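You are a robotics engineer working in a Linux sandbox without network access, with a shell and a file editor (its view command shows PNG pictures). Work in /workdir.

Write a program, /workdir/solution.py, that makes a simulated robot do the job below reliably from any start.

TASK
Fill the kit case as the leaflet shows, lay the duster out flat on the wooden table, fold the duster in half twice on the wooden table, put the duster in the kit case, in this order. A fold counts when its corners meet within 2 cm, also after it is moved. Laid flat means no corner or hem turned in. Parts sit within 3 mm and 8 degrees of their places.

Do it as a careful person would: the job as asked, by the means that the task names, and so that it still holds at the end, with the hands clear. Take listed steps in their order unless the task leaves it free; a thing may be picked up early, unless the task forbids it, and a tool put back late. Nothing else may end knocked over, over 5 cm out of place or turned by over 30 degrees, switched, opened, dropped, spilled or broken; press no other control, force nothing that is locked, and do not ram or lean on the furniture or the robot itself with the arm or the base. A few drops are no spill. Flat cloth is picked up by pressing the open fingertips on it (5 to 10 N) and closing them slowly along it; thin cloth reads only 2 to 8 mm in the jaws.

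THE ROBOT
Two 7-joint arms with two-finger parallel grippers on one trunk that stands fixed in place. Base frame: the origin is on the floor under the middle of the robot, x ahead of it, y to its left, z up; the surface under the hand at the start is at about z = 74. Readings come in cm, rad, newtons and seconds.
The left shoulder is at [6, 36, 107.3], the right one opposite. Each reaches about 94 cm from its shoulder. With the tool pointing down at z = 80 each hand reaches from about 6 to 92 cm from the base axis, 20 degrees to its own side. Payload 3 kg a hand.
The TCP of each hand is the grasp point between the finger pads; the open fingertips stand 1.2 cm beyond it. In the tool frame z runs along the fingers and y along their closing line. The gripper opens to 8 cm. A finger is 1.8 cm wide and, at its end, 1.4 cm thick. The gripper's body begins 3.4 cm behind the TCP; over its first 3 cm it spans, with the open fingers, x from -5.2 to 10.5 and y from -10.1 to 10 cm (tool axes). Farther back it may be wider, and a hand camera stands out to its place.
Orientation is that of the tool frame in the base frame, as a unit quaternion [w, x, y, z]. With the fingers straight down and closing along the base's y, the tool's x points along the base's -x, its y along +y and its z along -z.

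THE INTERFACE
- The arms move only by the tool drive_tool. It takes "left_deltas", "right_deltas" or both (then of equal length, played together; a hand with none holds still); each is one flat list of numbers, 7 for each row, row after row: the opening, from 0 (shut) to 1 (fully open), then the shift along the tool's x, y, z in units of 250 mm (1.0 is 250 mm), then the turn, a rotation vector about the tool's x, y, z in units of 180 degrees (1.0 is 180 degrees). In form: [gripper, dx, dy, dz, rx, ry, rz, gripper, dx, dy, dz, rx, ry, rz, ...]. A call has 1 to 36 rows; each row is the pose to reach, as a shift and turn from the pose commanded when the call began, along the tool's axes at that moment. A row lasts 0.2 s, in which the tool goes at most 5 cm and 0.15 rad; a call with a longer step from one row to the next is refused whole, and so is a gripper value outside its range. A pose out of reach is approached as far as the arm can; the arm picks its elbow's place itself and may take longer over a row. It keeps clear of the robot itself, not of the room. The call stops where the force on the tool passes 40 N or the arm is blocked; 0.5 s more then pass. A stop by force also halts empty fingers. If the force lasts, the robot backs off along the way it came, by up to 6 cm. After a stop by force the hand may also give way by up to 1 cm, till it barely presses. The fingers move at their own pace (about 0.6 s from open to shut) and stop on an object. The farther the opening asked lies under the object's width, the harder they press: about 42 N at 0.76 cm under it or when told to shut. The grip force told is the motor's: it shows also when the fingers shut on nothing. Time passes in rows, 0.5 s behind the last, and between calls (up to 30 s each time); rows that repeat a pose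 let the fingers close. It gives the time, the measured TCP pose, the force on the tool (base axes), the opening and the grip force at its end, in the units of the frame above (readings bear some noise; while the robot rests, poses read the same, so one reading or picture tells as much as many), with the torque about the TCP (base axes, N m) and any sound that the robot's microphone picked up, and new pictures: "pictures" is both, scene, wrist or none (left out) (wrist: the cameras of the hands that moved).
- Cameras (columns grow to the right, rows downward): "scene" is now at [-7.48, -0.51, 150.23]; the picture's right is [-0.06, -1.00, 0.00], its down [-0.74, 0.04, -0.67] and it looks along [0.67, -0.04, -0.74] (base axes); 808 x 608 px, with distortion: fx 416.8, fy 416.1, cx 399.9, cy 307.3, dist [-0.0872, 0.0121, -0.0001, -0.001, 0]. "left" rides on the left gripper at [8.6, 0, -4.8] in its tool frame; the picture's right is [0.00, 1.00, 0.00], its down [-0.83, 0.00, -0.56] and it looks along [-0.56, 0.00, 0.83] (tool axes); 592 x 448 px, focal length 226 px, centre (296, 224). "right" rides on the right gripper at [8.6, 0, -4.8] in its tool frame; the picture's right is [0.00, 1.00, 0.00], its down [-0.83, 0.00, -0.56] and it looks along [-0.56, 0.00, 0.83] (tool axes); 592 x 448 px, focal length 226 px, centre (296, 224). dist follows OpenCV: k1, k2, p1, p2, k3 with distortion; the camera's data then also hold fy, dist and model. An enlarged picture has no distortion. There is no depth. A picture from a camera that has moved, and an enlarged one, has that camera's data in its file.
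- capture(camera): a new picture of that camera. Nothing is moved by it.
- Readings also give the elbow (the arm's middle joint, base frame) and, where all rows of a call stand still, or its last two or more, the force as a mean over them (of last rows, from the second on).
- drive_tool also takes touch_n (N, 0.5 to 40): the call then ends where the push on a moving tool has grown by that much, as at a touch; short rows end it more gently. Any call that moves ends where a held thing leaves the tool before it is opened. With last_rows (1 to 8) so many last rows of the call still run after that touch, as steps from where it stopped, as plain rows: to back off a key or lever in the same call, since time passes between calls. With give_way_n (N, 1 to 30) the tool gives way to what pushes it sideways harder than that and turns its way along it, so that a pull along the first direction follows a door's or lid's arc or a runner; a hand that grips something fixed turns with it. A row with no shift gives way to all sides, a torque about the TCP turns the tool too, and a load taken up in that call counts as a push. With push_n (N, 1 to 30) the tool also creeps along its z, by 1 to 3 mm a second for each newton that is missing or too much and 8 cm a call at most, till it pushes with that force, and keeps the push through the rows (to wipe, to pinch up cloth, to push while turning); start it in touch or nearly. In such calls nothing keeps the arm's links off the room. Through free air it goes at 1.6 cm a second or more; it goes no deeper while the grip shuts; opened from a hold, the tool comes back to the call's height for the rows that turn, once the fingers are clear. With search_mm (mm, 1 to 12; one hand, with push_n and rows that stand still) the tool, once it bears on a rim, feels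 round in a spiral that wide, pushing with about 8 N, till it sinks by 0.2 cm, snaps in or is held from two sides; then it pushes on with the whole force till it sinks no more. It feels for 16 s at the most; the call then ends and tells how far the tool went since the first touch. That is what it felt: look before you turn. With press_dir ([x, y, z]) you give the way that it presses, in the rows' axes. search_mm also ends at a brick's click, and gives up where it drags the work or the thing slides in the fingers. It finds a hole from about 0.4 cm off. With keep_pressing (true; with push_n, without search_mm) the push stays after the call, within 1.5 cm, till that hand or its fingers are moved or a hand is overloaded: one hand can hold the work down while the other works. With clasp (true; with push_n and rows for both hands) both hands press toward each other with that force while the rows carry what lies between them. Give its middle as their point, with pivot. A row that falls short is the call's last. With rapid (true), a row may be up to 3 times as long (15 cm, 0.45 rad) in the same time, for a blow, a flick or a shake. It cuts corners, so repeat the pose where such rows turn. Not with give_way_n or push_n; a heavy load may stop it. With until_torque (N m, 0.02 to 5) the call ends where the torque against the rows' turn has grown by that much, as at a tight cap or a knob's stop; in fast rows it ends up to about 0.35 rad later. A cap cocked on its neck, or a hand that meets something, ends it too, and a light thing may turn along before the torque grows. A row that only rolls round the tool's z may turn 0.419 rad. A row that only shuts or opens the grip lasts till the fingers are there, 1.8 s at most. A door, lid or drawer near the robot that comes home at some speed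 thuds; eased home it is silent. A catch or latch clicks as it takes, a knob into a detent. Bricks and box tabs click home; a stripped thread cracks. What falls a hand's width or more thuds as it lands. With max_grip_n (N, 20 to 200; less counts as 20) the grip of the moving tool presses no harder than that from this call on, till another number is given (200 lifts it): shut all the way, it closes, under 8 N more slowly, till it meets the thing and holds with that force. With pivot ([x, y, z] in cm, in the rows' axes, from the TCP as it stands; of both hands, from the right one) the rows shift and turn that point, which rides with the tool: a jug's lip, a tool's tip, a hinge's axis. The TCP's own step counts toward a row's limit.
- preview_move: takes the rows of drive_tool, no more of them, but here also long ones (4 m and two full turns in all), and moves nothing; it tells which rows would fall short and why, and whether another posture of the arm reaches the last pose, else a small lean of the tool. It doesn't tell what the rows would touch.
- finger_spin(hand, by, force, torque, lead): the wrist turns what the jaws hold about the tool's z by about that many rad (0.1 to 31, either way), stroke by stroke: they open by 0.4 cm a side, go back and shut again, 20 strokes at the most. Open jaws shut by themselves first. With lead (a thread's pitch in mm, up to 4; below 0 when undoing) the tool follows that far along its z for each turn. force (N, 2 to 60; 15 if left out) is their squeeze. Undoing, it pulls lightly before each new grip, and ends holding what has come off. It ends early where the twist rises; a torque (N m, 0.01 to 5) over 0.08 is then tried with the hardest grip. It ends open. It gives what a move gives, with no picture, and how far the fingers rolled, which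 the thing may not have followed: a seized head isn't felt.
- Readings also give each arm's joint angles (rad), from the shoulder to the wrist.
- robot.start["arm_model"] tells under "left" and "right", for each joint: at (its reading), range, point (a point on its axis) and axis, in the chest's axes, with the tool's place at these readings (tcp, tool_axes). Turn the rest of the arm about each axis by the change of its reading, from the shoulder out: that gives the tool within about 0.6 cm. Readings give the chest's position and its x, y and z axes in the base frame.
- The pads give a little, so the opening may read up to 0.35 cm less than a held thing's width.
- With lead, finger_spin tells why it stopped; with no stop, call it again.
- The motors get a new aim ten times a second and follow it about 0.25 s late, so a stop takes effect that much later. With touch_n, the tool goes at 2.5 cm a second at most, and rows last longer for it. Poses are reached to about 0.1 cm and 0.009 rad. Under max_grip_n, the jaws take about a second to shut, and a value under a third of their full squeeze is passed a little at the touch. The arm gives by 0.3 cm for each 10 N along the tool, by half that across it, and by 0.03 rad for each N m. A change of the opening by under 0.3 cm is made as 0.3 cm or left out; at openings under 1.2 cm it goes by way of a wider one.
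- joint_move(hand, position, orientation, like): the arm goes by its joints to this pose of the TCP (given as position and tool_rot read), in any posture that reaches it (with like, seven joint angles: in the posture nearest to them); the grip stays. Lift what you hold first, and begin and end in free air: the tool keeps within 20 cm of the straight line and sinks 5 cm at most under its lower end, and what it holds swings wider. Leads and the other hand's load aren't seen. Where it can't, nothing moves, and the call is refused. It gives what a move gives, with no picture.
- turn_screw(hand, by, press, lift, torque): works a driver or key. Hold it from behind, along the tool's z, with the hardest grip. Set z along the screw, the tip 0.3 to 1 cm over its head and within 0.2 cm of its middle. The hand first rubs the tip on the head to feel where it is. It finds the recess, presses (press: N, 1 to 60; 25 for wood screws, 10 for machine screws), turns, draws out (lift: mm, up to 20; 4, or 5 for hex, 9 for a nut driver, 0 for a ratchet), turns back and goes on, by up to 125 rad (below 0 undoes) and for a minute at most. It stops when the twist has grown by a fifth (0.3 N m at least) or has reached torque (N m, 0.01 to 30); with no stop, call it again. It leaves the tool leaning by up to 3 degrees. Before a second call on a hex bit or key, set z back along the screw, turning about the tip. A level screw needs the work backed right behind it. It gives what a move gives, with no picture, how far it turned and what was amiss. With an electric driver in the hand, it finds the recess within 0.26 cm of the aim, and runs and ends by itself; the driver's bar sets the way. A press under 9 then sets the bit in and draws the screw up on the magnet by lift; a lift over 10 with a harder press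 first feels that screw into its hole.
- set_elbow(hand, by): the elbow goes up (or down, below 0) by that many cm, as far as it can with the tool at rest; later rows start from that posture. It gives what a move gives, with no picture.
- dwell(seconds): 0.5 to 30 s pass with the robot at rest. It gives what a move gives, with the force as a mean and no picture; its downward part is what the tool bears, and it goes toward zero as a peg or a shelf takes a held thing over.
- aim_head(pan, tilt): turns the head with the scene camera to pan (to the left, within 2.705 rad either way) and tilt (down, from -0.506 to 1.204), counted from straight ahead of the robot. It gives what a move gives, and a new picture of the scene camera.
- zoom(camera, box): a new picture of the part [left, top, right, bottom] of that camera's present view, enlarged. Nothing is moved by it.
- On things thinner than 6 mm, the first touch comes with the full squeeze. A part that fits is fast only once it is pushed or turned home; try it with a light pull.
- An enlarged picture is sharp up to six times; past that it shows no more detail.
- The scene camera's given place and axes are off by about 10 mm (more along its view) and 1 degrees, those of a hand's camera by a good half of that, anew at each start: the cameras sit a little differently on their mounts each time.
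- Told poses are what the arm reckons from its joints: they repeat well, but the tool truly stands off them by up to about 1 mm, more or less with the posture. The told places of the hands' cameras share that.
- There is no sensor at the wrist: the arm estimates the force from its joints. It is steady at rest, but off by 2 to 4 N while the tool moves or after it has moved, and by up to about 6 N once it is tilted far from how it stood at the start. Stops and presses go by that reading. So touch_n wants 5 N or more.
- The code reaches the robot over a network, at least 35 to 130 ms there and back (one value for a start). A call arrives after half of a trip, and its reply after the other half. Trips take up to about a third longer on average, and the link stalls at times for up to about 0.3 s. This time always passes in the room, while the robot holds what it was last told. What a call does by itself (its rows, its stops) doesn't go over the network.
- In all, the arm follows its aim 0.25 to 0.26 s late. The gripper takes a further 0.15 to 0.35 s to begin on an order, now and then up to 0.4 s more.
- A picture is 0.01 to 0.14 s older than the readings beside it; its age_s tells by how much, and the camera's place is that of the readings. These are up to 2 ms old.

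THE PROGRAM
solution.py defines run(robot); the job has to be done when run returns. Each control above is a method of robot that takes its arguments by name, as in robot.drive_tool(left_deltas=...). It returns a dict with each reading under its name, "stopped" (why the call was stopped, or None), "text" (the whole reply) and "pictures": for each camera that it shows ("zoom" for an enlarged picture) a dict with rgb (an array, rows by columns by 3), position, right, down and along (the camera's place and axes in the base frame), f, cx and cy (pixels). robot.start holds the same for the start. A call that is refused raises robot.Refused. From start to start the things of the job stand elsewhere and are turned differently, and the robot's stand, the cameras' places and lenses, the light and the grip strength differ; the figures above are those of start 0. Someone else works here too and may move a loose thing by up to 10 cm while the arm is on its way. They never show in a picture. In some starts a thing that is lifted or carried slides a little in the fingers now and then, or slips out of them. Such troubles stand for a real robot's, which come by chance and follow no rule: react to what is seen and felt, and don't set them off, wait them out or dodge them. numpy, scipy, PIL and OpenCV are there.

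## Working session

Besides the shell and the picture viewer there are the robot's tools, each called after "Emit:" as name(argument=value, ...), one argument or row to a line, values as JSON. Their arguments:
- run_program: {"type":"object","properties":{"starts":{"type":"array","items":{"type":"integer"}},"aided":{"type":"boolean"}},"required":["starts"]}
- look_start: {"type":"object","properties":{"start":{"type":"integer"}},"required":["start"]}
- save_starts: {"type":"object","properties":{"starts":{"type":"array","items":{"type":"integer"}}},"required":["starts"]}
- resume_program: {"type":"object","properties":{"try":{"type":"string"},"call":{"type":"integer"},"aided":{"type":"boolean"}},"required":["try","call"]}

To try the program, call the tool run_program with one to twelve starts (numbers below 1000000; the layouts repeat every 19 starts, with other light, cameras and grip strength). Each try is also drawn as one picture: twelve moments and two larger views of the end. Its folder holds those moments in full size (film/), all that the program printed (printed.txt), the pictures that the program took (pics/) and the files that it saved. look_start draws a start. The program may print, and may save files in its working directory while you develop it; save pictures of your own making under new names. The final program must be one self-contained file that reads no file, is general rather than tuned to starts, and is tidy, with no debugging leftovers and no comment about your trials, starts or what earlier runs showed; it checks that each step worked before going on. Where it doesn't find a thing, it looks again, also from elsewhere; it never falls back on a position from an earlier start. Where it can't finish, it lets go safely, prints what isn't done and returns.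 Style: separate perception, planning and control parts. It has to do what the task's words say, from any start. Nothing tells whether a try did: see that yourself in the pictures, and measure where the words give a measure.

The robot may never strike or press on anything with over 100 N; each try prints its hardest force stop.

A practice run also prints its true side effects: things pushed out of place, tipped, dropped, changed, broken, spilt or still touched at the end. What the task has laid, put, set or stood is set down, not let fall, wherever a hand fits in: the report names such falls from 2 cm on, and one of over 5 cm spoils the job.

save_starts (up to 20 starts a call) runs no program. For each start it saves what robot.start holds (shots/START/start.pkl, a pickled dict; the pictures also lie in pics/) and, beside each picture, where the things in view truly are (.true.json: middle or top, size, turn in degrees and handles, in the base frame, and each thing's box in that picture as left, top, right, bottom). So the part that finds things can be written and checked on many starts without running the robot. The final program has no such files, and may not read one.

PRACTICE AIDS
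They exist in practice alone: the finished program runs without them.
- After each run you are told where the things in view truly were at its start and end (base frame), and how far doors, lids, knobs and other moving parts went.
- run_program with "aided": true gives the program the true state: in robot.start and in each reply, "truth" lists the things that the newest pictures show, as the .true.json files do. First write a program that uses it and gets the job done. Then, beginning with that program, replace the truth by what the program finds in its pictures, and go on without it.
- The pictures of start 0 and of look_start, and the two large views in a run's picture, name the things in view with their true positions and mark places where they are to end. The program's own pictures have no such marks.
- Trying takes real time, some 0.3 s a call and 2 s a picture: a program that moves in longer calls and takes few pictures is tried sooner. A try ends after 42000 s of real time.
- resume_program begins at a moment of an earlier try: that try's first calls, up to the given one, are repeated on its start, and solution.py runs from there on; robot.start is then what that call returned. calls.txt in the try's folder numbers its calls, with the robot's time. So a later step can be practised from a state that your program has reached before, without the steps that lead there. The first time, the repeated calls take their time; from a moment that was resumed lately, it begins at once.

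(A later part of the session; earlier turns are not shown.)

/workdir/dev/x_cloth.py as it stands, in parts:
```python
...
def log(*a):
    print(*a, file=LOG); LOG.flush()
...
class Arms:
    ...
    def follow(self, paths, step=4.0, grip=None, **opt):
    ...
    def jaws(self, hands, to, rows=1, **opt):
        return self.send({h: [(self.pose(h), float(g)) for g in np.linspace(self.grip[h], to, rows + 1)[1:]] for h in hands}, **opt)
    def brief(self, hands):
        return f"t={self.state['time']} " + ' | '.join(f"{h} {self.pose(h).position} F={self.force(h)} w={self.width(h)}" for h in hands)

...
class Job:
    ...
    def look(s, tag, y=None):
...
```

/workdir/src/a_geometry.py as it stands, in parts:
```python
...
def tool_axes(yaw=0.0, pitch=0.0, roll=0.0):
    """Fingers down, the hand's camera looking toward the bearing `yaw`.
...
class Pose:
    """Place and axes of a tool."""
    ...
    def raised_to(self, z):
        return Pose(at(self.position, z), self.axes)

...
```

Emit:
run_program(
  starts=[0,1,2,3,6,7,8,13],
  aided=true,
)

```text
start 0: the program ran to its end; ended at 140 s after 42 calls; force stops 1, the hardest at 40 N; side effects: none; picture: runs/005_start0/film.png
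truly, at the start (base frame, cm): contact fluid bottle middle [50.6, -56.9, 78.3], turned -3.0 degrees; swab tube middle [69.2, -50.6, 78.3], turned 2.0 degrees; polish tin middle [42.2, -56.1, 76.8], turned 97.0 degrees; dust brush middle [64.4, -53.1, 77.8], turned -86.0 degrees; cleaning cartridge middle [83.7, -44.5, 77.3], turned -151.0 degrees; duster middle [63.3, 26.4, 76.1], its own corners [[58.1, 19.7, 74.2], [51.3, 28.1, 74.8], [67.1, 22.5, 79.4], [64.8, 20.5, 74.1]], 21% lying open; wooden table top [70.0, -6.5, 74.0], turned 90.0 degrees; kit case top [50.7, -34.0, 74.4], turned 90.0 degrees; leaflet middle [87.5, -15.6, 87.3], turned -93.0 degrees; kit case middle [55.0, -34.0, 76.0], turned -90.0 degrees
truly, at the end (base frame, cm): contact fluid bottle middle [50.6, -56.9, 78.3], turned -3.0 degrees; swab tube middle [69.2, -50.6, 78.3], turned 2.0 degrees; polish tin middle [42.2, -56.1, 76.8], turned 97.0 degrees; dust brush middle [64.4, -53.1, 77.8], turned -86.0 degrees; cleaning cartridge middle [83.7, -44.5, 77.3], turned -151.0 degrees; duster middle [43.6, 10.0, 74.4], its own corners [[59.4, 27.3, 74.2], [32.8, 18.7, 72.8], [35.9, -11.4, 76.2], [37.0, 18.6, 75.7]], 48% lying open; wooden table top [70.0, -6.5, 74.0], turned 90.0 degrees; kit case top [50.7, -34.0, 74.4], turned 90.0 degrees; kit case middle [55.0, -34.0, 76.0], turned -90.0 degrees

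start 1: the program ran to its end; ended at 136 s after 41 calls; force stops 0; side effects: none; picture: runs/005_start1/film.png
truly, at the start (base frame, cm): contact fluid bottle middle [61.5, -61.2, 78.3], turned -57.0 degrees; swab tube middle [52.5, -67.8, 78.3], turned -130.0 degrees; polish tin middle [45.0, -66.7, 76.8], turned 165.0 degrees; dust brush middle [52.0, -62.2, 77.8], turned -112.0 degrees; cleaning cartridge middle [63.4, -66.7, 77.3], turned -12.0 degrees; duster middle [62.5, 19.4, 76.2], its own corners [[62.4, 13.8, 74.1], [51.6, 16.0, 74.1], [65.2, 17.0, 79.5], [71.6, 14.5, 74.1]], 21% lying open; wooden table top [70.0, -16.5, 74.0], turned 90.0 degrees; kit case top [50.7, -44.0, 74.4], turned 90.0 degrees
truly, at the end (base frame, cm): contact fluid bottle middle [61.5, -61.2, 78.3], turned -57.0 degrees; swab tube middle [52.5, -67.8, 78.3], turned -130.0 degrees; polish tin middle [45.0, -66.7, 76.8], turned 165.0 degrees; dust brush middle [52.0, -62.2, 77.8], turned -112.0 degrees; cleaning cartridge middle [63.4, -66.7, 77.3], turned -12.0 degrees; duster middle [47.4, 7.3, 74.6], its own corners [[60.7, 18.2, 74.1], [41.8, 13.1, 74.5], [45.4, -8.9, 75.4], [65.1, -3.8, 74.6]], 64% lying open; wooden table top [70.0, -16.5, 74.0], turned 90.0 degrees; kit case top [50.7, -44.0, 74.4], turned 90.0 degrees; kit case middle [55.0, -44.0, 76.0], turned -90.0 degrees

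start 2: the program ran to its end; ended at 135 s after 43 calls; force stops 2, the hardest at 63 N; side effects: none; picture: runs/005_start2/film.png
truly, at the start (base frame, cm): contact fluid bottle middle [45.0, -57.0, 78.3], turned -132.0 degrees; swab tube middle [70.4, -60.9, 78.3], turned -67.0 degrees; polish tin middle [76.8, -51.9, 76.8], turned -117.0 degrees; dust brush middle [58.1, -61.4, 77.8], turned -55.0 degrees; cleaning cartridge middle [45.8, -64.0, 77.3], turned -150.0 degrees; duster middle [53.9, 13.9, 76.3], its own corners [[52.9, 7.3, 74.1], [42.3, 11.8, 74.1], [56.3, 11.0, 80.0], [65.8, 10.7, 74.1]], 21% lying open; wooden table top [65.0, -11.5, 74.0], turned 90.0 degrees; kit case top [45.7, -39.0, 74.4], turned 90.0 degrees; leaflet middle [78.6, -15.1, 87.3], turned -84.0 degrees; kit case middle [50.0, -39.0, 76.0], turned -90.0 degrees
truly, at the end (base frame, cm): contact fluid bottle middle [45.0, -57.0, 78.3], turned -132.0 degrees; swab tube middle [70.4, -60.9, 78.3], turned -67.0 degrees; polish tin middle [76.8, -51.9, 76.8], turned -117.0 degrees; dust brush middle [58.1, -61.4, 77.8], turned -55.0 degrees; cleaning cartridge middle [45.8, -64.0, 77.3], turned -150.0 degrees; duster middle [55.1, 25.5, 75.4], its own corners [[32.8, 24.5, 74.2], [56.4, 27.5, 75.8], [62.1, 29.5, 74.1], [56.9, 18.7, 74.1]], 26% lying open; wooden table top [65.0, -11.5, 74.0], turned 90.0 degrees; kit case top [45.7, -39.0, 74.4], turned 90.0 degrees; kit case middle [50.0, -39.0, 76.0], turned -90.0 degrees

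start 3: the program ran to its end; ended at 130 s after 42 calls; force stops 0; side effects: none; picture: runs/005_start3/film.png
truly, at the start (base frame, cm): contact fluid bottle middle [63.5, -51.5, 78.3], turned -150.0 degrees; swab tube middle [58.4, -43.5, 78.3], turned -45.0 degrees; polish tin middle [91.9, -31.8, 76.8], turned -74.0 degrees; dust brush middle [57.1, -49.9, 77.8], turned -62.0 degrees; cleaning cartridge middle [48.5, -53.0, 77.3], turned 149.0 degrees; duster middle [61.0, 26.1, 76.1], its own corners [[58.7, 19.7, 74.1], [49.6, 27.2, 74.1], [65.3, 23.2, 79.4], [67.6, 18.2, 74.1]], 22% lying open; wooden table top [75.0, -1.5, 74.0], turned 90.0 degrees; kit case top [55.7, -29.0, 74.4], turned 90.0 degrees; kit case middle [60.0, -29.0, 76.0], turned -90.0 degrees
truly, at the end (base frame, cm): contact fluid bottle middle [63.5, -51.5, 78.3], turned -150.0 degrees; swab tube middle [58.4, -43.5, 78.3], turned -45.0 degrees; polish tin middle [91.9, -31.8, 76.8], turned -74.0 degrees; dust brush middle [57.1, -49.9, 77.8], turned -62.0 degrees; cleaning cartridge middle [48.5, -53.0, 77.3], turned 149.0 degrees; duster middle [56.5, 6.3, 74.3], its own corners [[75.1, 20.6, 74.1], [42.0, 24.2, 75.1], [38.2, -6.9, 74.0], [69.9, -8.1, 74.1]], 92% lying open; wooden table top [75.0, -1.5, 74.0], turned 90.0 degrees; kit case top [55.7, -29.0, 74.4], turned 90.0 degrees

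start 6: the program ran to its end; ended at 139 s after 42 calls; force stops 0; side effects: none; picture: runs/005_start6/film.png
truly, at the start (base frame, cm): contact fluid bottle middle [81.4, -53.9, 78.3], turned -150.0 degrees; swab tube middle [53.0, -52.8, 78.3], turned 63.0 degrees; polish tin middle [65.0, -51.5, 76.8], turned -90.0 degrees; dust brush middle [59.9, -44.9, 77.8], turned -106.0 degrees; cleaning cartridge middle [81.2, -42.0, 77.3], turned 61.0 degrees; duster middle [69.0, 32.7, 76.3], its own corners [[65.5, 28.8, 74.4], [56.9, 30.0, 74.6], [72.0, 30.8, 79.5], [80.8, 29.2, 74.1]], 22% lying open; wooden table top [75.0, -1.5, 74.0], turned 90.0 degrees; kit case top [55.7, -29.0, 74.4], turned 90.0 degrees; kit case middle [60.0, -29.0, 76.0], turned -90.0 degrees; leaflet middle [92.5, -11.2, 87.3], turned -92.0 degrees
truly, at the end (base frame, cm): contact fluid bottle middle [81.4, -53.9, 78.3], turned -150.0 degrees; swab tube middle [53.0, -52.8, 78.3], turned 63.0 degrees; polish tin middle [65.0, -51.5, 76.8], turned -90.0 degrees; dust brush middle [59.9, -44.9, 77.8], turned -106.0 degrees; cleaning cartridge middle [81.2, -42.0, 77.3], turned 61.0 degrees; duster middle [64.1, -12.7, 75.8], its own corners [[71.0, -8.3, 74.1], [71.5, -7.9, 76.4], [40.6, -12.9, 74.1], [70.2, -10.4, 74.1]], 28% lying open; wooden table top [75.0, -1.5, 74.0], turned 90.0 degrees; kit case top [55.7, -29.0, 74.4], turned 90.0 degrees

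start 7: the program ran to its end; ended at 152 s after 42 calls; force stops 0; side effects: none; picture: runs/005_start7/film.png
truly, at the start (base frame, cm): contact fluid bottle middle [87.7, -38.9, 78.3], turned 146.0 degrees; swab tube middle [84.2, -49.2, 78.3], turned 1.0 degrees; polish tin middle [84.4, -56.4, 76.8], turned 124.0 degrees; dust brush middle [65.5, -50.1, 77.8], turned -85.0 degrees; cleaning cartridge middle [68.4, -58.9, 77.3], turned -150.0 degrees; duster middle [76.7, 29.7, 76.1], its own corners [[73.7, 25.4, 74.1], [65.5, 32.1, 74.1], [76.0, 27.1, 79.3], [83.0, 18.0, 74.1]], 24% lying open; wooden table top [80.0, -6.5, 74.0], turned 90.0 degrees; kit case top [60.7, -34.0, 74.4], turned 90.0 degrees; kit case middle [65.0, -34.0, 76.0], turned -90.0 degrees
truly, at the end (base frame, cm): contact fluid bottle middle [87.7, -38.9, 78.3], turned 146.0 degrees; swab tube middle [84.2, -49.2, 78.3], turned 1.0 degrees; polish tin middle [84.4, -56.4, 76.8], turned 124.0 degrees; dust brush middle [65.5, -50.1, 77.8], turned -85.0 degrees; cleaning cartridge middle [68.4, -58.9, 77.3], turned -150.0 degrees; duster middle [61.1, 2.9, 74.4], its own corners [[50.6, 18.3, 74.7], [47.7, -11.6, 74.9], [77.4, -13.9, 74.1], [76.7, 18.9, 74.5]], 83% lying open; wooden table top [80.0, -6.5, 74.0], turned 90.0 degrees; kit case top [60.7, -34.0, 74.4], turned 90.0 degrees

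start 8: the program crashed; ended at 119 s after 39 calls; force stops 0; side effects: duster is still touched; picture: runs/005_start8/film.png
truly, at the start (base frame, cm): contact fluid bottle middle [61.4, -52.0, 78.3], turned 59.0 degrees; swab tube middle [69.1, -49.1, 78.3], turned -98.0 degrees; polish tin middle [75.4, -35.1, 76.8], turned -173.0 degrees; dust brush middle [47.6, -47.9, 77.8], turned -123.0 degrees; cleaning cartridge middle [37.8, -46.7, 77.3], turned -95.0 degrees; duster middle [61.7, 25.6, 76.2], its own corners [[57.2, 21.5, 74.1], [50.8, 31.9, 74.1], [62.4, 22.9, 78.6], [67.3, 16.1, 74.1]], 23% lying open; wooden table top [65.0, -1.5, 74.0], turned 90.0 degrees; kit case top [45.7, -29.0, 74.4], turned 90.0 degrees; kit case middle [50.0, -29.0, 76.0], turned -90.0 degrees; leaflet middle [82.7, -3.2, 87.3], turned -85.0 degrees
truly, at the end (base frame, cm): contact fluid bottle middle [61.4, -52.0, 78.3], turned 59.0 degrees; swab tube middle [69.1, -49.1, 78.3], turned -98.0 degrees; polish tin middle [75.4, -35.1, 76.8], turned -173.0 degrees; dust brush middle [47.6, -47.9, 77.8], turned -123.0 degrees; cleaning cartridge middle [37.8, -46.7, 77.3], turned -95.0 degrees; duster middle [49.1, 29.0, 84.2], its own corners [[44.1, 27.6, 74.1], [57.5, 31.2, 93.8], [33.9, 21.3, 95.3], [57.3, 29.1, 77.8]], 15% lying open; wooden table top [65.0, -1.5, 74.0], turned 90.0 degrees; kit case top [45.7, -29.0, 74.4], turned 90.0 degrees; grey supply plug middle [61.0, 63.9, 74.6], turned -180.0 degrees; grey supply plug middle [51.0, 65.9, 74.6], turned -180.0 degrees
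Traceback (most recent call last):
  File "solution.py", line 276, in run
    j.spread_and_lay(top, best[1], best[2])
    ~~~~~~~~~~~~~~~~^^^^^^^^^^^^^^^^^^^^^^^
  File "solution.py", line 236, in spread_and_lay
    a.follow(both(s.tx - 14, 110, 44), step=.5, touch_n=6, pictures='scene')
    ~~~~~~~~^^^^^^^^^^^^^^^^^^^^^^^^^^^^^^^^^^^^^^^^^^^^^^^^^^^^^^^^^^^^^^^^
  File "solution.py", line 134, in follow
    rep = self.send({h: r[a:a + 36] for h, r in rows.items()}, pictures=pics if a + 36 >= N else 'none', **opt)
  File "solution.py", line 114, in send
    rep = self.robot.drive_tool(**args, **opt)
Refused: row 1 steps farther than a row can; nothing moved

start 13: the program ran to its end; ended at 120 s after 41 calls; force stops 0; side effects: none; picture: runs/005_start13/film.png
truly, at the start (base frame, cm): contact fluid bottle middle [56.4, -69.9, 78.3], turned -35.0 degrees; swab tube middle [41.7, -74.0, 78.3], turned 39.0 degrees; polish tin middle [66.4, -69.8, 76.8], turned 5.0 degrees; dust brush middle [45.2, -65.8, 77.8], turned -61.0 degrees; cleaning cartridge middle [70.7, -58.3, 77.3], turned -166.0 degrees; duster middle [56.8, 15.5, 76.3], its own corners [[53.4, 10.6, 74.1], [46.2, 12.2, 74.1], [60.5, 14.7, 79.9], [65.8, 11.9, 74.1]], 20% lying open; wooden table top [65.0, -21.5, 74.0], turned 90.0 degrees; kit case top [45.7, -49.0, 74.4], turned 90.0 degrees; kit case middle [50.0, -49.0, 76.0], turned -90.0 degrees; leaflet middle [82.1, -24.4, 87.3], turned -88.0 degrees
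truly, at the end (base frame, cm): contact fluid bottle middle [56.4, -69.9, 78.3], turned -35.0 degrees; swab tube middle [41.7, -74.0, 78.3], turned 39.0 degrees; polish tin middle [66.4, -69.8, 76.8], turned 5.0 degrees; dust brush middle [45.2, -65.8, 77.8], turned -61.0 degrees; cleaning cartridge middle [70.7, -58.3, 77.3], turned -166.0 degrees; duster middle [46.8, 4.2, 74.3], its own corners [[64.1, -11.3, 74.1], [56.9, 16.3, 74.1], [30.6, 18.6, 75.3], [31.9, -12.8, 75.2]], 93% lying open; wooden table top [65.0, -21.5, 74.0], turned 90.0 degrees; kit case top [45.7, -49.0, 74.4], turned 90.0 degrees; kit case middle [50.0, -49.0, 76.0], turned -90.0 degrees
```

```bash
cd /workdir; ls runs/005_start0; cat runs/005_start0/log.txt
```

```text
calls.txt
film
film.png
log.txt
pics
printed.txt
solution.py
top_01_start.png
top_02_kite.png
top_03_lay0.png
top_04_lay1.png
top_05_end.png
start call t 4.2 area 230 ([[58.1, 19.7, 74.2], [51.3, 28.1, 74.8], [67.1, 22.5, 79.4], [64.8, 20.5, 74.1]], 0.21, 80.1)
  pressed t=10.3 left [53.26 27.96 75.63] F=[-0.9  0.3  0.9] w=4.0
   STOP 12.9 stopped in row 5 (left hand): the force on the tool passed its limit at 40 N (the readings are from after the stop); the commanded pose is now the measured one
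  shut t=12.9 left [53.24 27.97 75.22] F=[-2.2 -2.1  1.6] w=1.91
  shut again t=18.7 left [53.25 27.98 75.22] F=[-2.2 -2.1  1.7] w=0.29
  hung t=23.9 left [ 52.16 -12.53 122.9 ] F=[ 0.1  0.2 -0.7] w=0.29
kite call t 34.9 area 476 ([[49.3, 12.8, 74.1], [51.3, 32.3, 76.4], [51.1, 10.4, 74.2], [67.8, -2.7, 74.2]], 0.42, 78.4)
A [53.62 33.25] C [64.62 -6.  ] Q [52.75  0.25] 40.762268091949935
  pressed t=41.9 left [53.64 31.43 75.47] F=[-0.7 -0.5  0.6] w=3.98 | right [53.75  1.74 75.71] F=[0.4 0.  1.3] w=4.0
  shut t=47.3 left [53.72 31.41 75.2 ] F=[-3.2 -2.4  6.3] w=0.23 | right [53.78  1.82 75.36] F=[ 0.  -1.6  7.5] w=0.15
  up t=51.6 left [ 55.91  17.46 109.94] F=[-1.2 -1.2 -0.7] w=0.21 | right [ 56.08 -10.51 109.75] F=[ 0.   0.  -0.2] w=0.15
   STOP 53.5 stopped in row 6 (left hand): the force on the tool changed by as much as was asked; the commanded pose now lies on the row's line, as far along as the tool got
  taut 31.92060933002376 t=53.5 left [ 55.9   19.49 109.96] F=[-0.4 -3.9  0.3] w=0.21 | right [ 56.   -12.43 109.79] F=[0.5 2.1 0.2] w=0.15
lay0 call t 65.3 area 741 ([[52.3, -7.7, 74.1], [36.3, 19.4, 74.5], [65.3, 9.8, 74.1], [53.5, -21.3, 74.1]], 0.68, 76.7)
[([64.8, 9.6], 90, np.float64(22.0), np.float64(30.0)), ([36.1, 18.8], 67, np.float64(30.0), np.float64(33.1)), ([39.0, -14.2], 123, np.float64(33.1), np.float64(9.8)), ([47.6, -18.9], 139, np.float64(9.8), np.float64(2.3)), ([53.6, -20.8], 84, np.float64(4.4), np.float64(10.5))]
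pair (np.float64(28.71526943516116), array([65.3,  9.8]), array([ 53.5, -21.3]))
  pressed t=72.4 left [63.72  8.98 75.62] F=[-0.5 -1.5  1.6] w=3.96 | right [ 53.16 -19.51  75.4 ] F=[ 0.4 -0.8  0.9] w=3.96
  shut t=77.0 left [63.77  9.   75.38] F=[-1.1 -0.5  6.4] w=0.21 | right [ 53.23 -19.5   75.4 ] F=[-1.   0.4  4.7] w=0.0
  up t=81.2 left [ 55.89  17.57 109.81] F=[-1.7 -3.6  0. ] w=0.21 | right [ 56.11 -10.63 109.73] F=[ 0.7 -1.3 -0.2] w=0.0
  taut 43.980090950337974 t=85.1 left [ 56.01  25.48 109.94] F=[-2.8 -0.7  2.5] w=0.21 | right [ 56.05 -18.5  110.02] F=[0.4 0.4 0.2] w=0.0
lay1 call t 97.2 area 334 ([[57.7, 12.4, 74.1], [62.7, 28.4, 79.7], [34.9, 23.2, 78.3], [63.6, 26.8, 76.1]], 0.31, 79.7)
[([64.8, 29.8], 122, np.float64(9.9), np.float64(1.7)), ([63.9, 31.2], 138, np.float64(1.7), np.float64(6.2)), ([36.9, 29.1], 121, np.float64(6.7), np.float64(5.6)), ([34.5, 24.0], 104, np.float64(5.6), np.float64(2.4)), ([36.4, 22.5], 131, np.float64(2.4), np.float64(4.3)), ([53.5, 10.6], 95, np.float64(2.5), np.float64(4.1)), ([57.2, 12.4], 99, np.float64(4.1), np.float64(2.3)), ([59.6, 16.5], 128, np.float64(3.5), np.float64(4.5))]
pair (np.float64(20.421869623299315), array([34.9, 23.2]), array([63.6, 26.8]))
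  pressed t=105.0 left [62.03 27.54 75.89] F=[-0.8 -0.9  4.8] w=3.96 | right [36.4  24.22 75.43] F=[ 0.5 -1.1  1.9] w=4.0
  shut t=113.6 left [62.03 27.64 75.66] F=[-0.2 -1.   6.1] w=0.4 | right [36.5  24.29 75.36] F=[ 1.  -0.7  7.1] w=0.87
  up t=117.5 left [60.09 23.54 96.55] F=[-2.6 -1.   1.5] w=0.39 | right [42.11 14.91 95.4 ] F=[ 0.5 -0.8 -0.7] w=0.84
   STOP 125.5 stopped in row 36 (right hand): the force on the tool changed by as much as was asked; the commanded pose now lies on the row's line, as far along as the tool got
  taut 26.00712786910542 t=125.5 left [ 58.2   24.31 102.48] F=[-4.2 -4.2  1.1] w=0.39 | right [ 48.27   0.28 101.91] F=[0.4 3.5 1. ] w=0.89
end call t 140.3 area 515 ([[59.4, 27.3, 74.2], [32.8, 18.7, 72.8], [35.9, -11.4, 76.2], [37.0, 18.6, 75.7]], 0.48, 76.9)
```

```bash
cd /workdir; cat > dev/tops.py <<'EOF'
import sys, glob, cv2, numpy as np
# usage: tops.py run-prefix scale first last [starts...]
run, sc, a, b = sys.argv[1], float(sys.argv[2]), int(sys.argv[3]), int(sys.argv[4])
dirs = sorted(glob.glob(f'runs/{run}_*'), key=lambda d: int(''.join(ch for ch in d.split('start')[1].split('_')[0] if ch.isdigit())))
if len(sys.argv) > 5: dirs = [d for d in dirs if d.split('start')[1] in sys.argv[5:]]
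rows = []
for d in dirs:
    r = []
    for f in sorted(glob.glob(d + '/top_*.*g'))[a:b]:
        im = cv2.resize(cv2.imread(f), None, fx=sc, fy=sc, interpolation=cv2.INTER_AREA)
        cv2.putText(im, d.split('start')[1] + ' ' + f.split('top_')[1][:-4], (3, 12), 0, .42, (255, 255, 255), 1)
        r.append(im)
    if r:
        H = max(i.shape[0] for i in r)
        rows.append(np.hstack([np.pad(i, ((0, H - i.shape[0]), (0, 2), (0, 0))) for i in r]))
W = max(r.shape[1] for r in rows)
out = np.vstack([np.pad(r, ((0, 2), (0, W - r.shape[1]), (0, 0))) for r in rows])
cv2.imwrite('v/a.png', out); print(out.shape)
EOF
python3 dev/tops.py 005 .58 1 5; grep -h "STOP\|taut" runs/005_*/log.txt | cut -c1-130 | grep -v "as much as was"
```

```text
(1944, 1316, 3)
   STOP 12.9 stopped in row 5 (left hand): the force on the tool passed its limit at 40 N (the readings are from after the stop); 
  taut 31.92060933002376 t=53.5 left [ 55.9   19.49 109.96] F=[-0.4 -3.9  0.3] w=0.21 | right [ 56.   -12.43 109.79] F=[0.5 2.1 0.
  taut 43.980090950337974 t=85.1 left [ 56.01  25.48 109.94] F=[-2.8 -0.7  2.5] w=0.21 | right [ 56.05 -18.5  110.02] F=[0.4 0.4 0
  taut 26.00712786910542 t=125.5 left [ 58.2   24.31 102.48] F=[-4.2 -4.2  1.1] w=0.39 | right [ 48.27   0.28 101.91] F=[0.4 3.5 1
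  taut 33.2000512047798 t=46.8 left [ 55.95  19.63 109.72] F=[-0.7 -3.5  0. ] w=0.26 | right [ 55.9  -13.57 109.75] F=[ 0.7  4.7 -
   STOP 79.3 stopped in row 6 (right hand): the held thing left the tool; the commanded pose is now the measured one
  taut 29.790370927532944 t=79.3 left [ 56.06  17.83 109.67] F=[-1.3 -0.8 -0.3] w=0.26 | right [ 55.96 -11.96 109.78] F=[ 3.   0. 
  taut 24.82023368141404 t=119.2 left [ 55.99  15.32 109.87] F=[ 0.6 -5.2 -0.4] w=0.22 | right [ 56.09  -9.5  109.91] F=[0.1 6.3 0
  taut 33.40005538917563 t=46.2 left [ 50.87  19.7  109.97] F=[-0.3 -3.4  1.3] w=0.18 | right [ 50.88 -13.7  109.91] F=[0.6 3.7 0.
  taut 43.92001479963321 t=77.9 left [ 50.96  24.97 110.02] F=[-1.3 -0.4  2. ] w=0.0 | right [ 50.98 -18.95 110.05] F=[-0.2  0.4 -
  taut 25.972976340804685 t=107.5 left [ 51.15  15.95 109.91] F=[-2.  -5.   1.2] w=0.32 | right [ 50.76 -10.02 109.86] F=[ 2.2  4.
   STOP 43.8 stopped in row 7 (left hand): the force on the tool passed its limit at 40 N (the readings are from after the stop); 
  taut 29.16015260591069 t=51.8 left [ 51.03  17.63 109.98] F=[ 0.2 -4.4 -0.4] w=0.2 | right [ 51.08 -11.53 110.06] F=[-1.9  2.6  
   STOP 73.1 stopped in row 7 (left hand): the force on the tool passed its limit at 63 N (the readings are from after the stop); 
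  taut 43.8801640835583 t=86.1 left [ 51.12  24.98 110.06] F=[ 0.3 -1.4 -2.9] w=0.0 | right [ 51.   -18.9  110.06] F=[0.1 0.1 1.2]
  taut 44.06011461628306 t=122.5 left [ 51.03  25.04 110.04] F=[-2.8 -1.7 -3. ] w=0.24 | right [ 51.04 -19.02 109.94] F=[-0.2 -0.3
   STOP 41.0 stopped in row 9 (left hand): the held thing left the tool; the commanded pose is now the measured one
  taut 32.38022544702245 t=48.0 left [ 60.96  24.69 110.01] F=[ 1.1 -5.4 -0.1] w=0.32 | right [ 60.91  -7.69 109.9 ] F=[-0.3  5.5 
  taut 44.02027373835833 t=79.4 left [ 61.09  30.52 110.04] F=[ 0.4 -0.5 -1.3] w=0.22 | right [ 61.05 -13.5  109.89] F=[0.8 2.7 1.
  taut 24.52011827051411 t=117.3 left [ 60.98  20.89 109.77] F=[-0.1 -3.7 -0.3] w=0.22 | right [ 60.91  -3.63 109.8 ] F=[-0.8  3.1
   STOP 42.7 stopped in row 9 (right hand): the held thing left the tool; the commanded pose is now the measured one
  taut 37.140091545390675 t=49.9 left [ 61.02  27.11 110.  ] F=[-1.4 -1.7 -0.7] w=0.26 | right [ 60.94 -10.03 110.02] F=[-0.7  2.9
  taut 44.00017386329286 t=86.2 left [ 61.02  30.51 109.93] F=[-0.3 -2.2  0.6] w=0.26 | right [ 60.99 -13.49 110.05] F=[-0.4  0.9 
  taut 44.05016799059908 t=126.6 left [ 60.9   30.51 109.96] F=[-0.6 -1.2  0.6] w=0.0 | right [ 61.02 -13.54 109.98] F=[-2.8  0.6 
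  taut 44.0400113533137 t=54.3 left [ 65.99  25.48 110.08] F=[ 0.6 -1.1  0.3] w=0.26 | right [ 66.   -18.56 110.11] F=[-0.2  1.2  
  taut 33.09047143816479 t=98.0 left [ 69.02  25.45 104.94] F=[-1.  -5.   0.2] w=0.2 | right [ 61.84  -6.85 104.57] F=[0.1 3.3 0.5
  taut 26.070560024671508 t=133.7 left [ 65.94  16.55 109.81] F=[ 1.3 -3.9  0.1] w=0.24 | right [ 66.    -9.52 109.97] F=[-0.6  4.
  taut 30.810176890112135 t=49.7 left [ 50.98  23.81 109.7 ] F=[-1.3 -3.8 -0.1] w=0.35 | right [ 51.01  -7.   109.8 ] F=[ 1.7  5.9
  taut 44.070032902188764 t=81.9 left [ 51.02  30.55 110.01] F=[ 0.5  0.8 -0.5] w=0.22 | right [ 51.07 -13.52 109.99] F=[ 1.5  1.1
   STOP 110.1 stopped in row 9 (left hand): the held thing left the tool; the commanded pose is now the measured one
```

View /workdir/v/a.png

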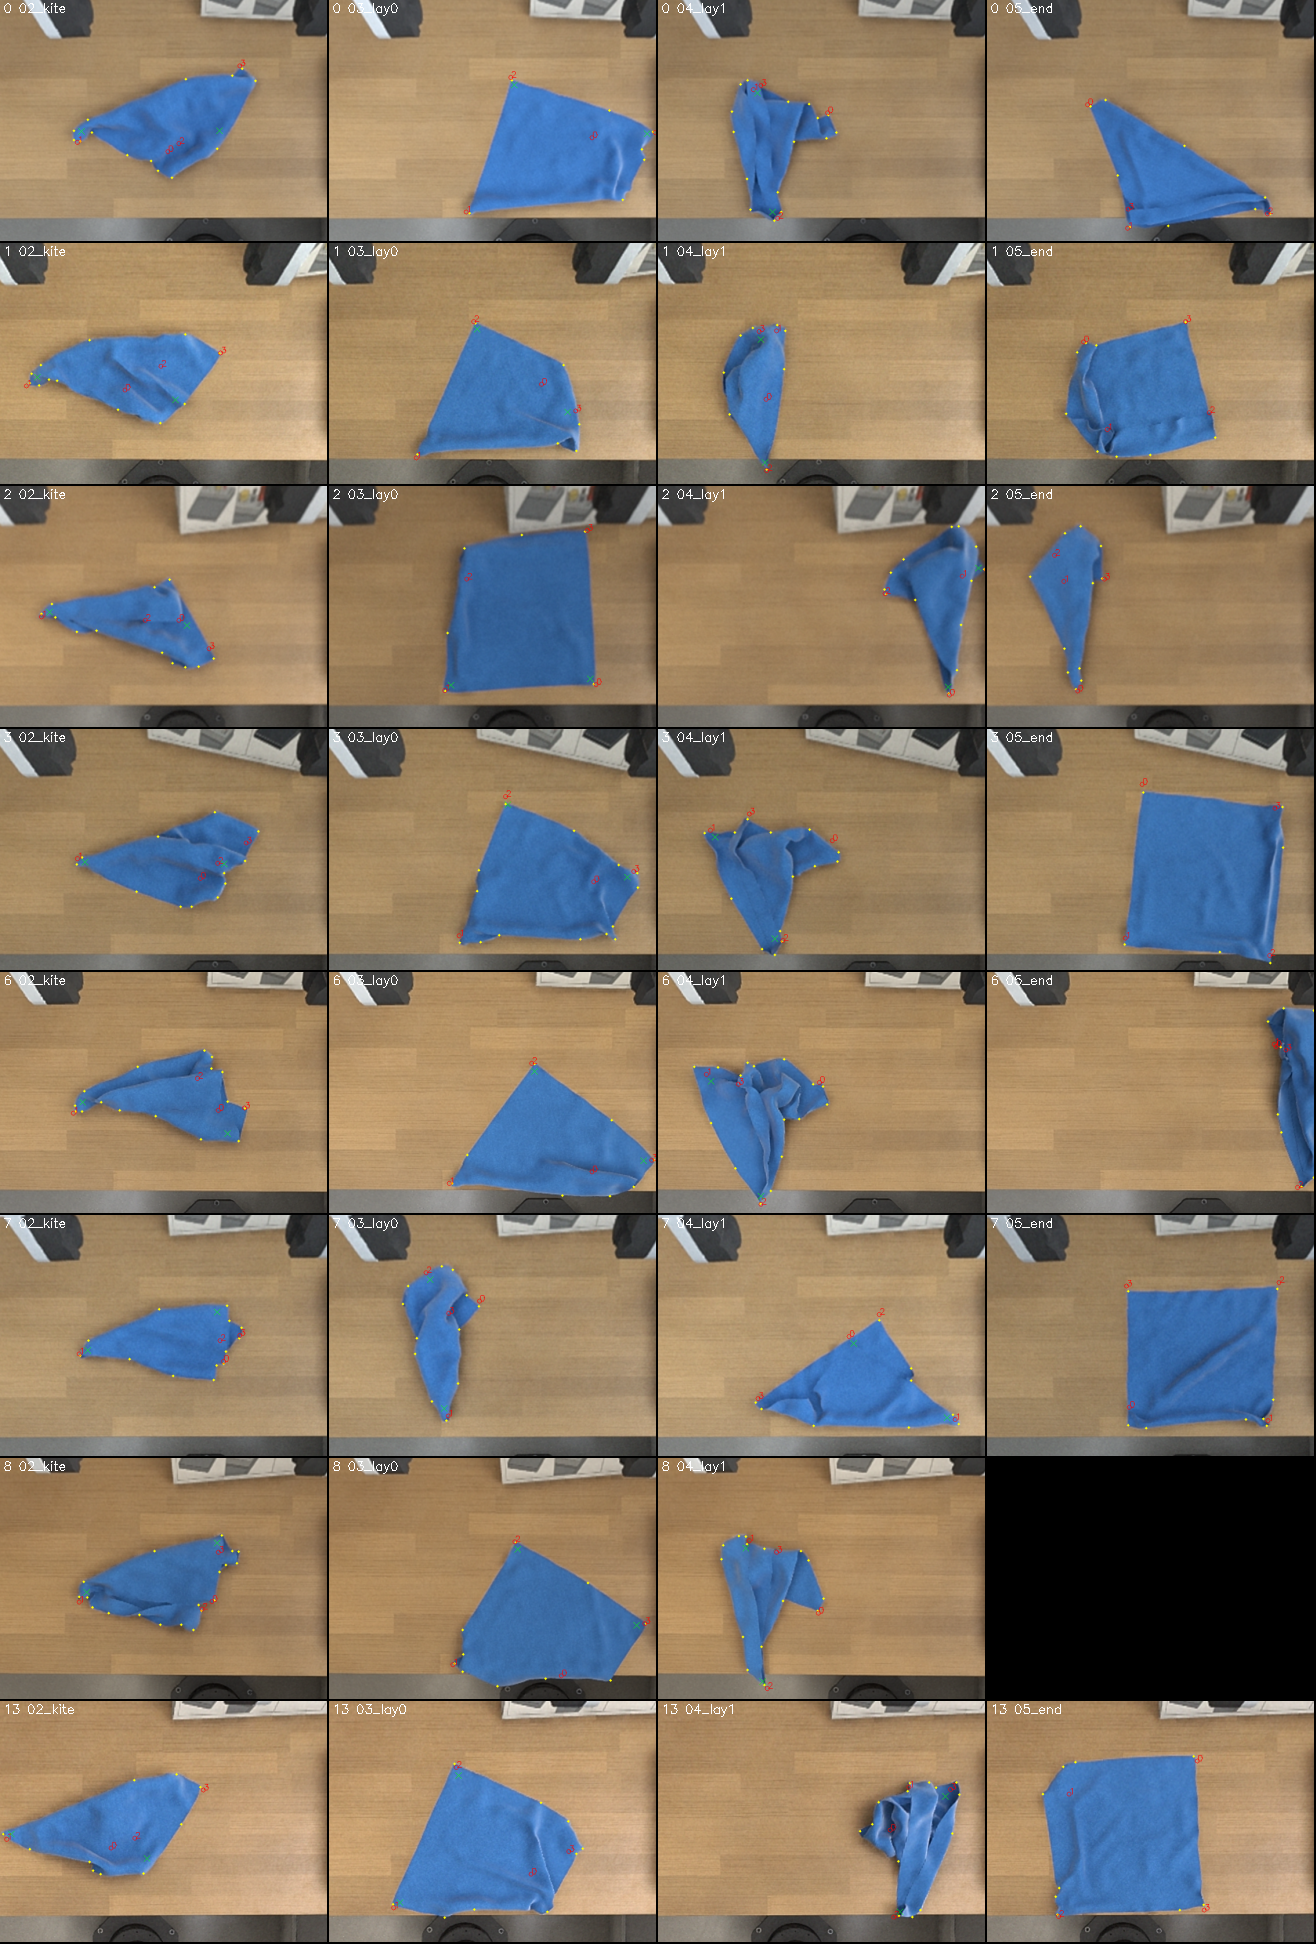

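```bash
cd /workdir; for s in 0 2 13; do grep -A2 "^pair" runs/005_start$s/log.txt | grep -v pair| cut -c1-150; ls runs/005_start$s/pics | grep png | tr '\n' ' '; echo; done
```

```text
  pressed t=72.4 left [63.72  8.98 75.62] F=[-0.5 -1.5  1.6] w=3.96 | right [ 53.16 -19.51  75.4 ] F=[ 0.4 -0.8  0.9] w=3.96
  shut t=77.0 left [63.77  9.   75.38] F=[-1.1 -0.5  6.4] w=0.21 | right [ 53.23 -19.5   75.4 ] F=[-1.   0.4  4.7] w=0.0
--
  pressed t=105.0 left [62.03 27.54 75.89] F=[-0.8 -0.9  4.8] w=3.96 | right [36.4  24.22 75.43] F=[ 0.5 -1.1  1.9] w=4.0
  shut t=113.6 left [62.03 27.64 75.66] F=[-0.2 -1.   6.1] w=0.4 | right [36.5  24.29 75.36] F=[ 1.  -0.7  7.1] w=0.87
000_left.png 000_right.png 000_scene.png 002_left.png 002_right.png 011_scene.png 016_left.png 016_right.png 020_left.png 020_right.png 021_left.png 021_right.png 024_scene.png 029_left.png 029_right.png 033_left.png 033_right.png 034_left.png 034_right.png 037_scene.png 042_left.png 042_right.png 047_left.png 047_right.png 048_left.png 048_right.png 057_left.png 057_right.png 
  pressed t=69.9 left [34.14 17.81 75.77] F=[-0.6 -2.1  1.6] w=4.01 | right [ 35.41 -12.29  75.44] F=[-0.9  0.2 -0.6] w=3.98
   STOP 73.1 stopped in row 7 (left hand): the force on the tool passed its limit at 63 N (the readings are from after the stop); the commanded pose i
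--
  pressed t=107.7 left [ 33.75 -18.68  75.24] F=[-1.  -1.3  3. ] w=4.01 | right [ 59.31 -25.05  75.59] F=[-0.6 -0.5  1.4] w=3.94
  shut t=112.3 left [ 33.77 -18.57  75.22] F=[0.1 1.1 5.4] w=0.24 | right [ 59.26 -25.07  75.51] F=[ 0.1 -2.2  5.8] w=0.0
000_left.png 000_right.png 000_scene.png 002_left.png 002_right.png 009_scene.png 014_left.png 014_right.png 018_left.png 018_right.png 019_left.png 019_right.png 024_scene.png 029_left.png 029_right.png 033_left.png 033_right.png 034_left.png 034_right.png 039_scene.png 044_left.png 044_right.png 049_left.png 049_right.png 050_left.png 050_right.png 053_scene.png 058_left.png 058_right.png 
  pressed t=65.9 left [33.64 18.65 75.82] F=[-1.2  0.1  1.8] w=4.0 | right [61.12  5.99 75.44] F=[-1.4 -0.8  4.3] w=4.0
  shut t=70.2 left [33.65 18.67 75.43] F=[-0.6 -2.3  4.2] w=0.0 | right [61.1   6.07 75.41] F=[-1.9 -0.4  7.7] w=0.22
--
  pressed t=96.9 left [ 31.49 -18.25  75.81] F=[-0.1 -1.1  2.5] w=4.0 | right [ 56.49 -28.    75.43] F=[-0.2  0.4  3.1] w=4.0
  shut t=101.4 left [ 31.53 -18.28  75.44] F=[-0.1 -0.4  9.2] w=0.32 | right [ 56.51 -27.94  75.44] F=[-2.4 -1.   6.7] w=0.25
000_left.png 000_right.png 000_scene.png 002_left.png 002_right.png 009_scene.png 014_left.png 014_right.png 018_left.png 018_right.png 019_left.png 019_right.png 022_scene.png 027_left.png 027_right.png 032_left.png 032_right.png 033_left.png 033_right.png 036_scene.png 041_left.png 041_right.png 046_left.png 046_right.png 047_left.png 047_right.png 050_scene.png 055_left.png 055_right.png 
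```

```bash
cd /workdir; cat > dev/crop.py <<'EOF'
import sys, cv2, numpy as np
# usage: crop.py cols scale l t r b files...
cols, sc = int(sys.argv[1]), float(sys.argv[2]); l, t, r, b = map(int, sys.argv[3:7])
ims = []
for f in sys.argv[7:]:
    im = cv2.resize(cv2.imread(f)[t:b, l:r], None, fx=sc, fy=sc, interpolation=cv2.INTER_CUBIC if sc > 1 else cv2.INTER_AREA)
    p = f.split('/'); cv2.putText(im, p[1].split('start')[-1] + ' ' + p[-1][:-4], (3, 12), 0, .42, (0, 255, 255), 1); ims.append(np.pad(im, ((0, 2), (0, 2), (0, 0))))
while len(ims) % cols: ims.append(np.zeros_like(ims[0]))
cv2.imwrite('v/a.png', np.vstack([np.hstack(ims[k:k + cols]) for k in range(0, len(ims), cols)]))
EOF
R=runs/005_start; python3 dev/crop.py 4 1.4 170 220 420 420 ${R}0/pics/03[34]_left.png ${R}0/pics/03[34]_right.png ${R}2/pics/03[34]_left.png ${R}2/pics/03[34]_right.png ${R}13/pics/03[23]_left.png ${R}13/pics/03[23]_right.png
```

```text
(no output)
```

View /workdir/v/a.png

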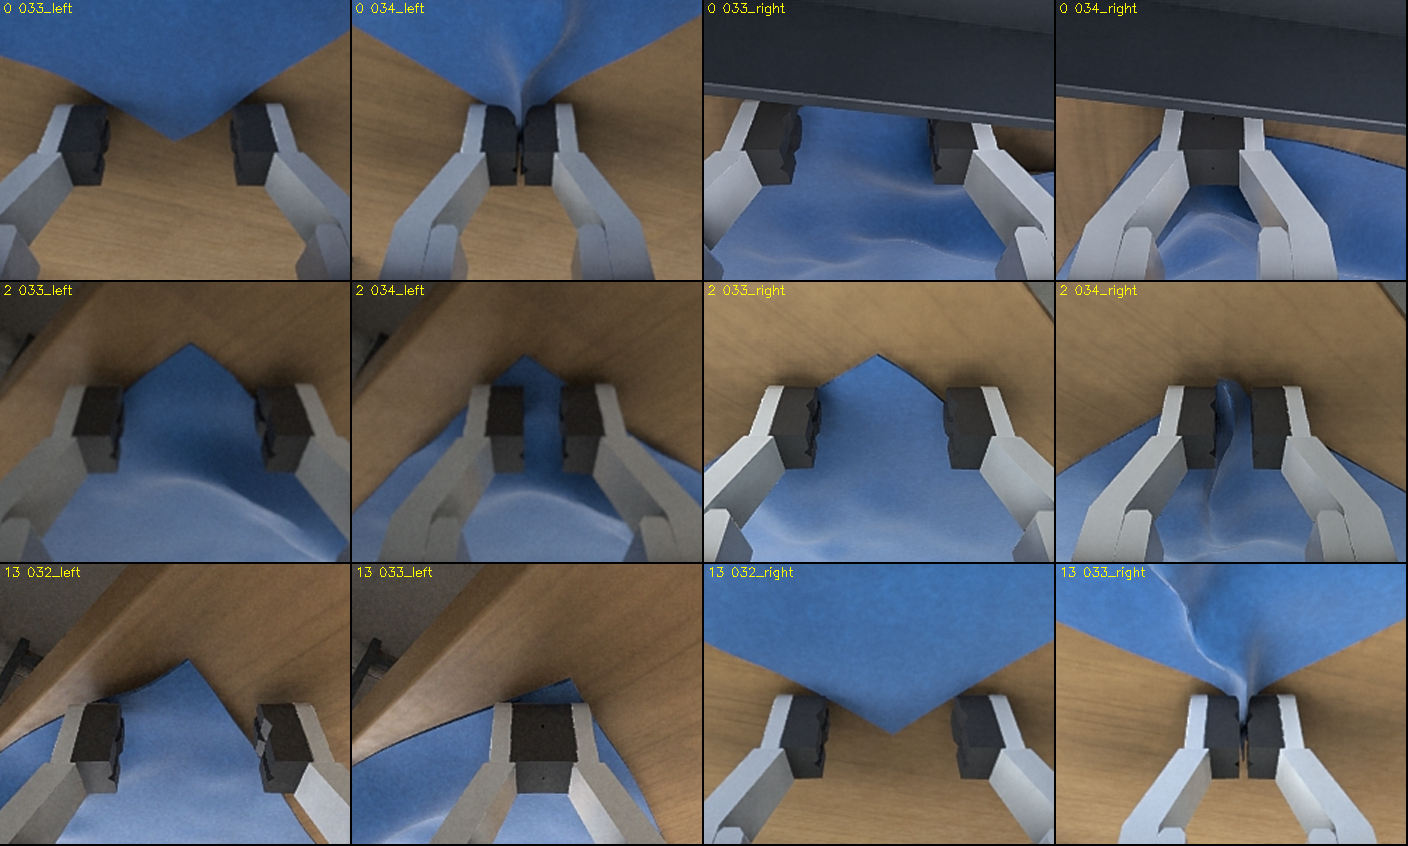

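```bash
cd /workdir
cat > dev/e5.py <<'EOF'
def run(robot):
    j = Job(robot); a = j.a; h = 'left'
    k = 0
    for (x, y, op, push, rows) in [(68, 14, .375, 6, 8), (62, 14, .5, 6, 10), (56, 14, .5, 10, 10), (50, 14, .5, 6, 25), (68, 4, .65, 6, 13), (62, 4, .28, 8, 6), (56, 4, .5, 3, 10), (50, 4, .5, 6, 3)]:
        P = Pose((x, y, 75), tool_axes(0))
        a.follow({h: P.raised_to(79)}, grip=op)
        a.follow({h: P.raised_to(75.7)})
        t0 = a.state['time']
        rep = a.jaws([h], op, 3, push_n=push)
        log(x, y, op, push, rows, 'pressed', a.brief([h]), rep.get('left_mean force'))
        rep = a.jaws([h], 0, rows, push_n=push, pictures='wrist')
        if k == 0: log(rep['text'][-300:])
        k += 1
        log('    shut', a.brief([h]))
        a.follow({h: P.raised_to(76.5)})
        log('    lift', a.brief([h]))
        a.jaws([h], op)
        a.follow({h: P.raised_to(79)}, pictures='wrist')
    j.look('end')
EOF
cat src/a_geometry.py dev/x_cloth.py dev/e5.py > solution.py
```

```text
(no output)
```

Emit:
resume_program(
  try="005_start3",
  call=42,
  aided=true,
)

```text
start 3: the program ran to its end; ended at 246 s after 58 calls; force stops 0; side effects: none; picture: runs/006_start3/film.png
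truly, at the start (base frame, cm): contact fluid bottle middle [63.5, -51.5, 78.3], turned -150.0 degrees; swab tube middle [58.4, -43.5, 78.3], turned -45.0 degrees; polish tin middle [91.9, -31.8, 76.8], turned -74.0 degrees; dust brush middle [57.1, -49.9, 77.8], turned -62.0 degrees; cleaning cartridge middle [48.5, -53.0, 77.3], turned 149.0 degrees; duster middle [61.0, 26.1, 76.1], its own corners [[58.7, 19.7, 74.1], [49.6, 27.2, 74.1], [65.3, 23.2, 79.4], [67.6, 18.2, 74.1]], 22% lying open; wooden table top [75.0, -1.5, 74.0], turned 90.0 degrees; kit case top [55.7, -29.0, 74.4], turned 90.0 degrees; kit case middle [60.0, -29.0, 76.0], turned -90.0 degrees
truly, at the end (base frame, cm): contact fluid bottle middle [63.5, -51.5, 78.3], turned -150.0 degrees; swab tube middle [58.4, -43.5, 78.3], turned -45.0 degrees; polish tin middle [91.9, -31.8, 76.8], turned -74.0 degrees; dust brush middle [57.1, -49.9, 77.8], turned -62.0 degrees; cleaning cartridge middle [48.5, -53.0, 77.3], turned 149.0 degrees; duster middle [56.9, 7.4, 74.6], its own corners [[75.6, 19.4, 74.1], [43.8, 22.2, 74.5], [39.8, -4.9, 74.4], [70.0, -6.9, 74.8]], 75% lying open; wooden table top [75.0, -1.5, 74.0], turned 90.0 degrees; kit case top [55.7, -29.0, 74.4], turned 90.0 degrees
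```

```bash
cd /workdir; D=$(ls -d runs/006*); echo $D; cat $D/log.txt; python3 dev/crop.py 6 1.1 170 200 420 420 $(ls $D/pics/*_left.png | tail -17 | head -16)
```

```text
runs/006_start3
68 14 0.375 6 8 pressed t=135.0 left [68.11 14.   75.36] F=[-0.8  0.9  8.7] w=3.04 [-0.56, 0.01, 4.22]
les: [0.295, -0.916, -0.422, 2.752, -0.351, 1.283, 0.136]
right_elbow: [-12.59, -45.2, 132.51]
left joints allow a turn about the tool's z of: [4.538, -2.269]
chest position: [-0.01, -0.01, 107.29]
chest axes: [[1.0, 0.0, 0.0001], [0.0, 1.0, 0.0], [-0.0001, 0.0, 1.0]]
head pan, tilt: [-0.033, 0.785]
    shut t=146.9 left [68.11 13.97 75.37] F=[0.9 0.  5.7] w=0.22
    lift t=147.7 left [67.9  14.06 76.09] F=[ 1.7  0.4 -0.8] w=0.22
62 14 0.5 6 10 pressed t=152.8 left [62.06 13.94 75.38] F=[-1.3  0.3  3.6] w=4.01 [-0.14, 0.31, 1.93]
    shut t=160.4 left [62.12 13.93 75.37] F=[0.5 1.9 5.9] w=0.23
    lift t=161.2 left [61.86 14.08 76.09] F=[ 0.3  0.2 -0.2] w=0.23
56 14 0.5 10 10 pressed t=166.4 left [56.04 13.87 75.36] F=[-2.5  1.3 13.8] w=4.04 [-1.5, 0.74, 8.78]
   STOP 169.5 stopped in row 8 (left hand): the held thing left the tool; the commanded pose is now the measured one
    shut t=169.5 left [56.09 13.87 75.38] F=[0.3 0.2 0.6] w=0.74
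    lift t=170.8 left [55.96 14.03 76.43] F=[ 1.1  0.2 -1.5] w=0.25
50 14 0.5 6 25 pressed t=175.8 left [50.07 14.02 75.43] F=[ 0.  -0.1  9.7] w=3.97 [0.42, 0.16, 4.73]
    shut t=190.1 left [50.04 13.97 75.45] F=[1.2 0.4 6.1] w=0.2
    lift t=190.9 left [49.94 14.09 76.14] F=[0.9 0.  0.2] w=0.2
68 4 0.65 6 13 pressed t=196.7 left [68.13  4.   75.36] F=[-1.1  0.8  5.2] w=5.18 [-0.22, 0.87, 3.41]
    shut t=206.6 left [68.23  4.01 75.35] F=[-0.2  0.5  6.2] w=0.24
    lift t=207.4 left [67.78  4.04 76.24] F=[ 0.8  0.1 -0.5] w=0.24
62 4 0.28 8 6 pressed t=213.5 left [62.14  3.9  75.37] F=[-1.6  2.2 10. ] w=2.2 [-0.86, 1.48, 6.53]
    shut t=217.0 left [62.17  3.88 75.37] F=[ 0.7 -0.8  7.6] w=0.22
    lift t=217.8 left [61.85  4.07 76.01] F=[ 1.2  0.1 -0.5] w=0.22
56 4 0.5 3 10 pressed t=222.8 left [56.09  3.96 75.37] F=[0.4 0.8 2.6] w=4.02 [0.49, 0.41, 0.72]
    shut t=230.8 left [56.13  3.92 75.37] F=[0.6 0.3 2.8] w=0.24
    lift t=231.5 left [55.94  4.05 76.3 ] F=[-0.5  0.   0.3] w=0.24
50 4 0.5 6 3 pressed t=236.9 left [50.03  3.96 75.35] F=[ 1.  -0.2  5.3] w=4.04 [0.87, -0.24, 3.49]
    shut t=239.3 left [50.04  3.89 75.37] F=[ 0.  -0.2  7.7] w=0.23
    lift t=240.1 left [49.92  4.04 76.19] F=[1.3 0.  0.8] w=0.23
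end call t 246.1 area 847 ([[75.6, 19.4, 74.1], [43.8, 22.2, 74.5], [39.8, -4.9, 74.4], [70.0, -6.9, 74.8]], 0.75, 77.3)
```

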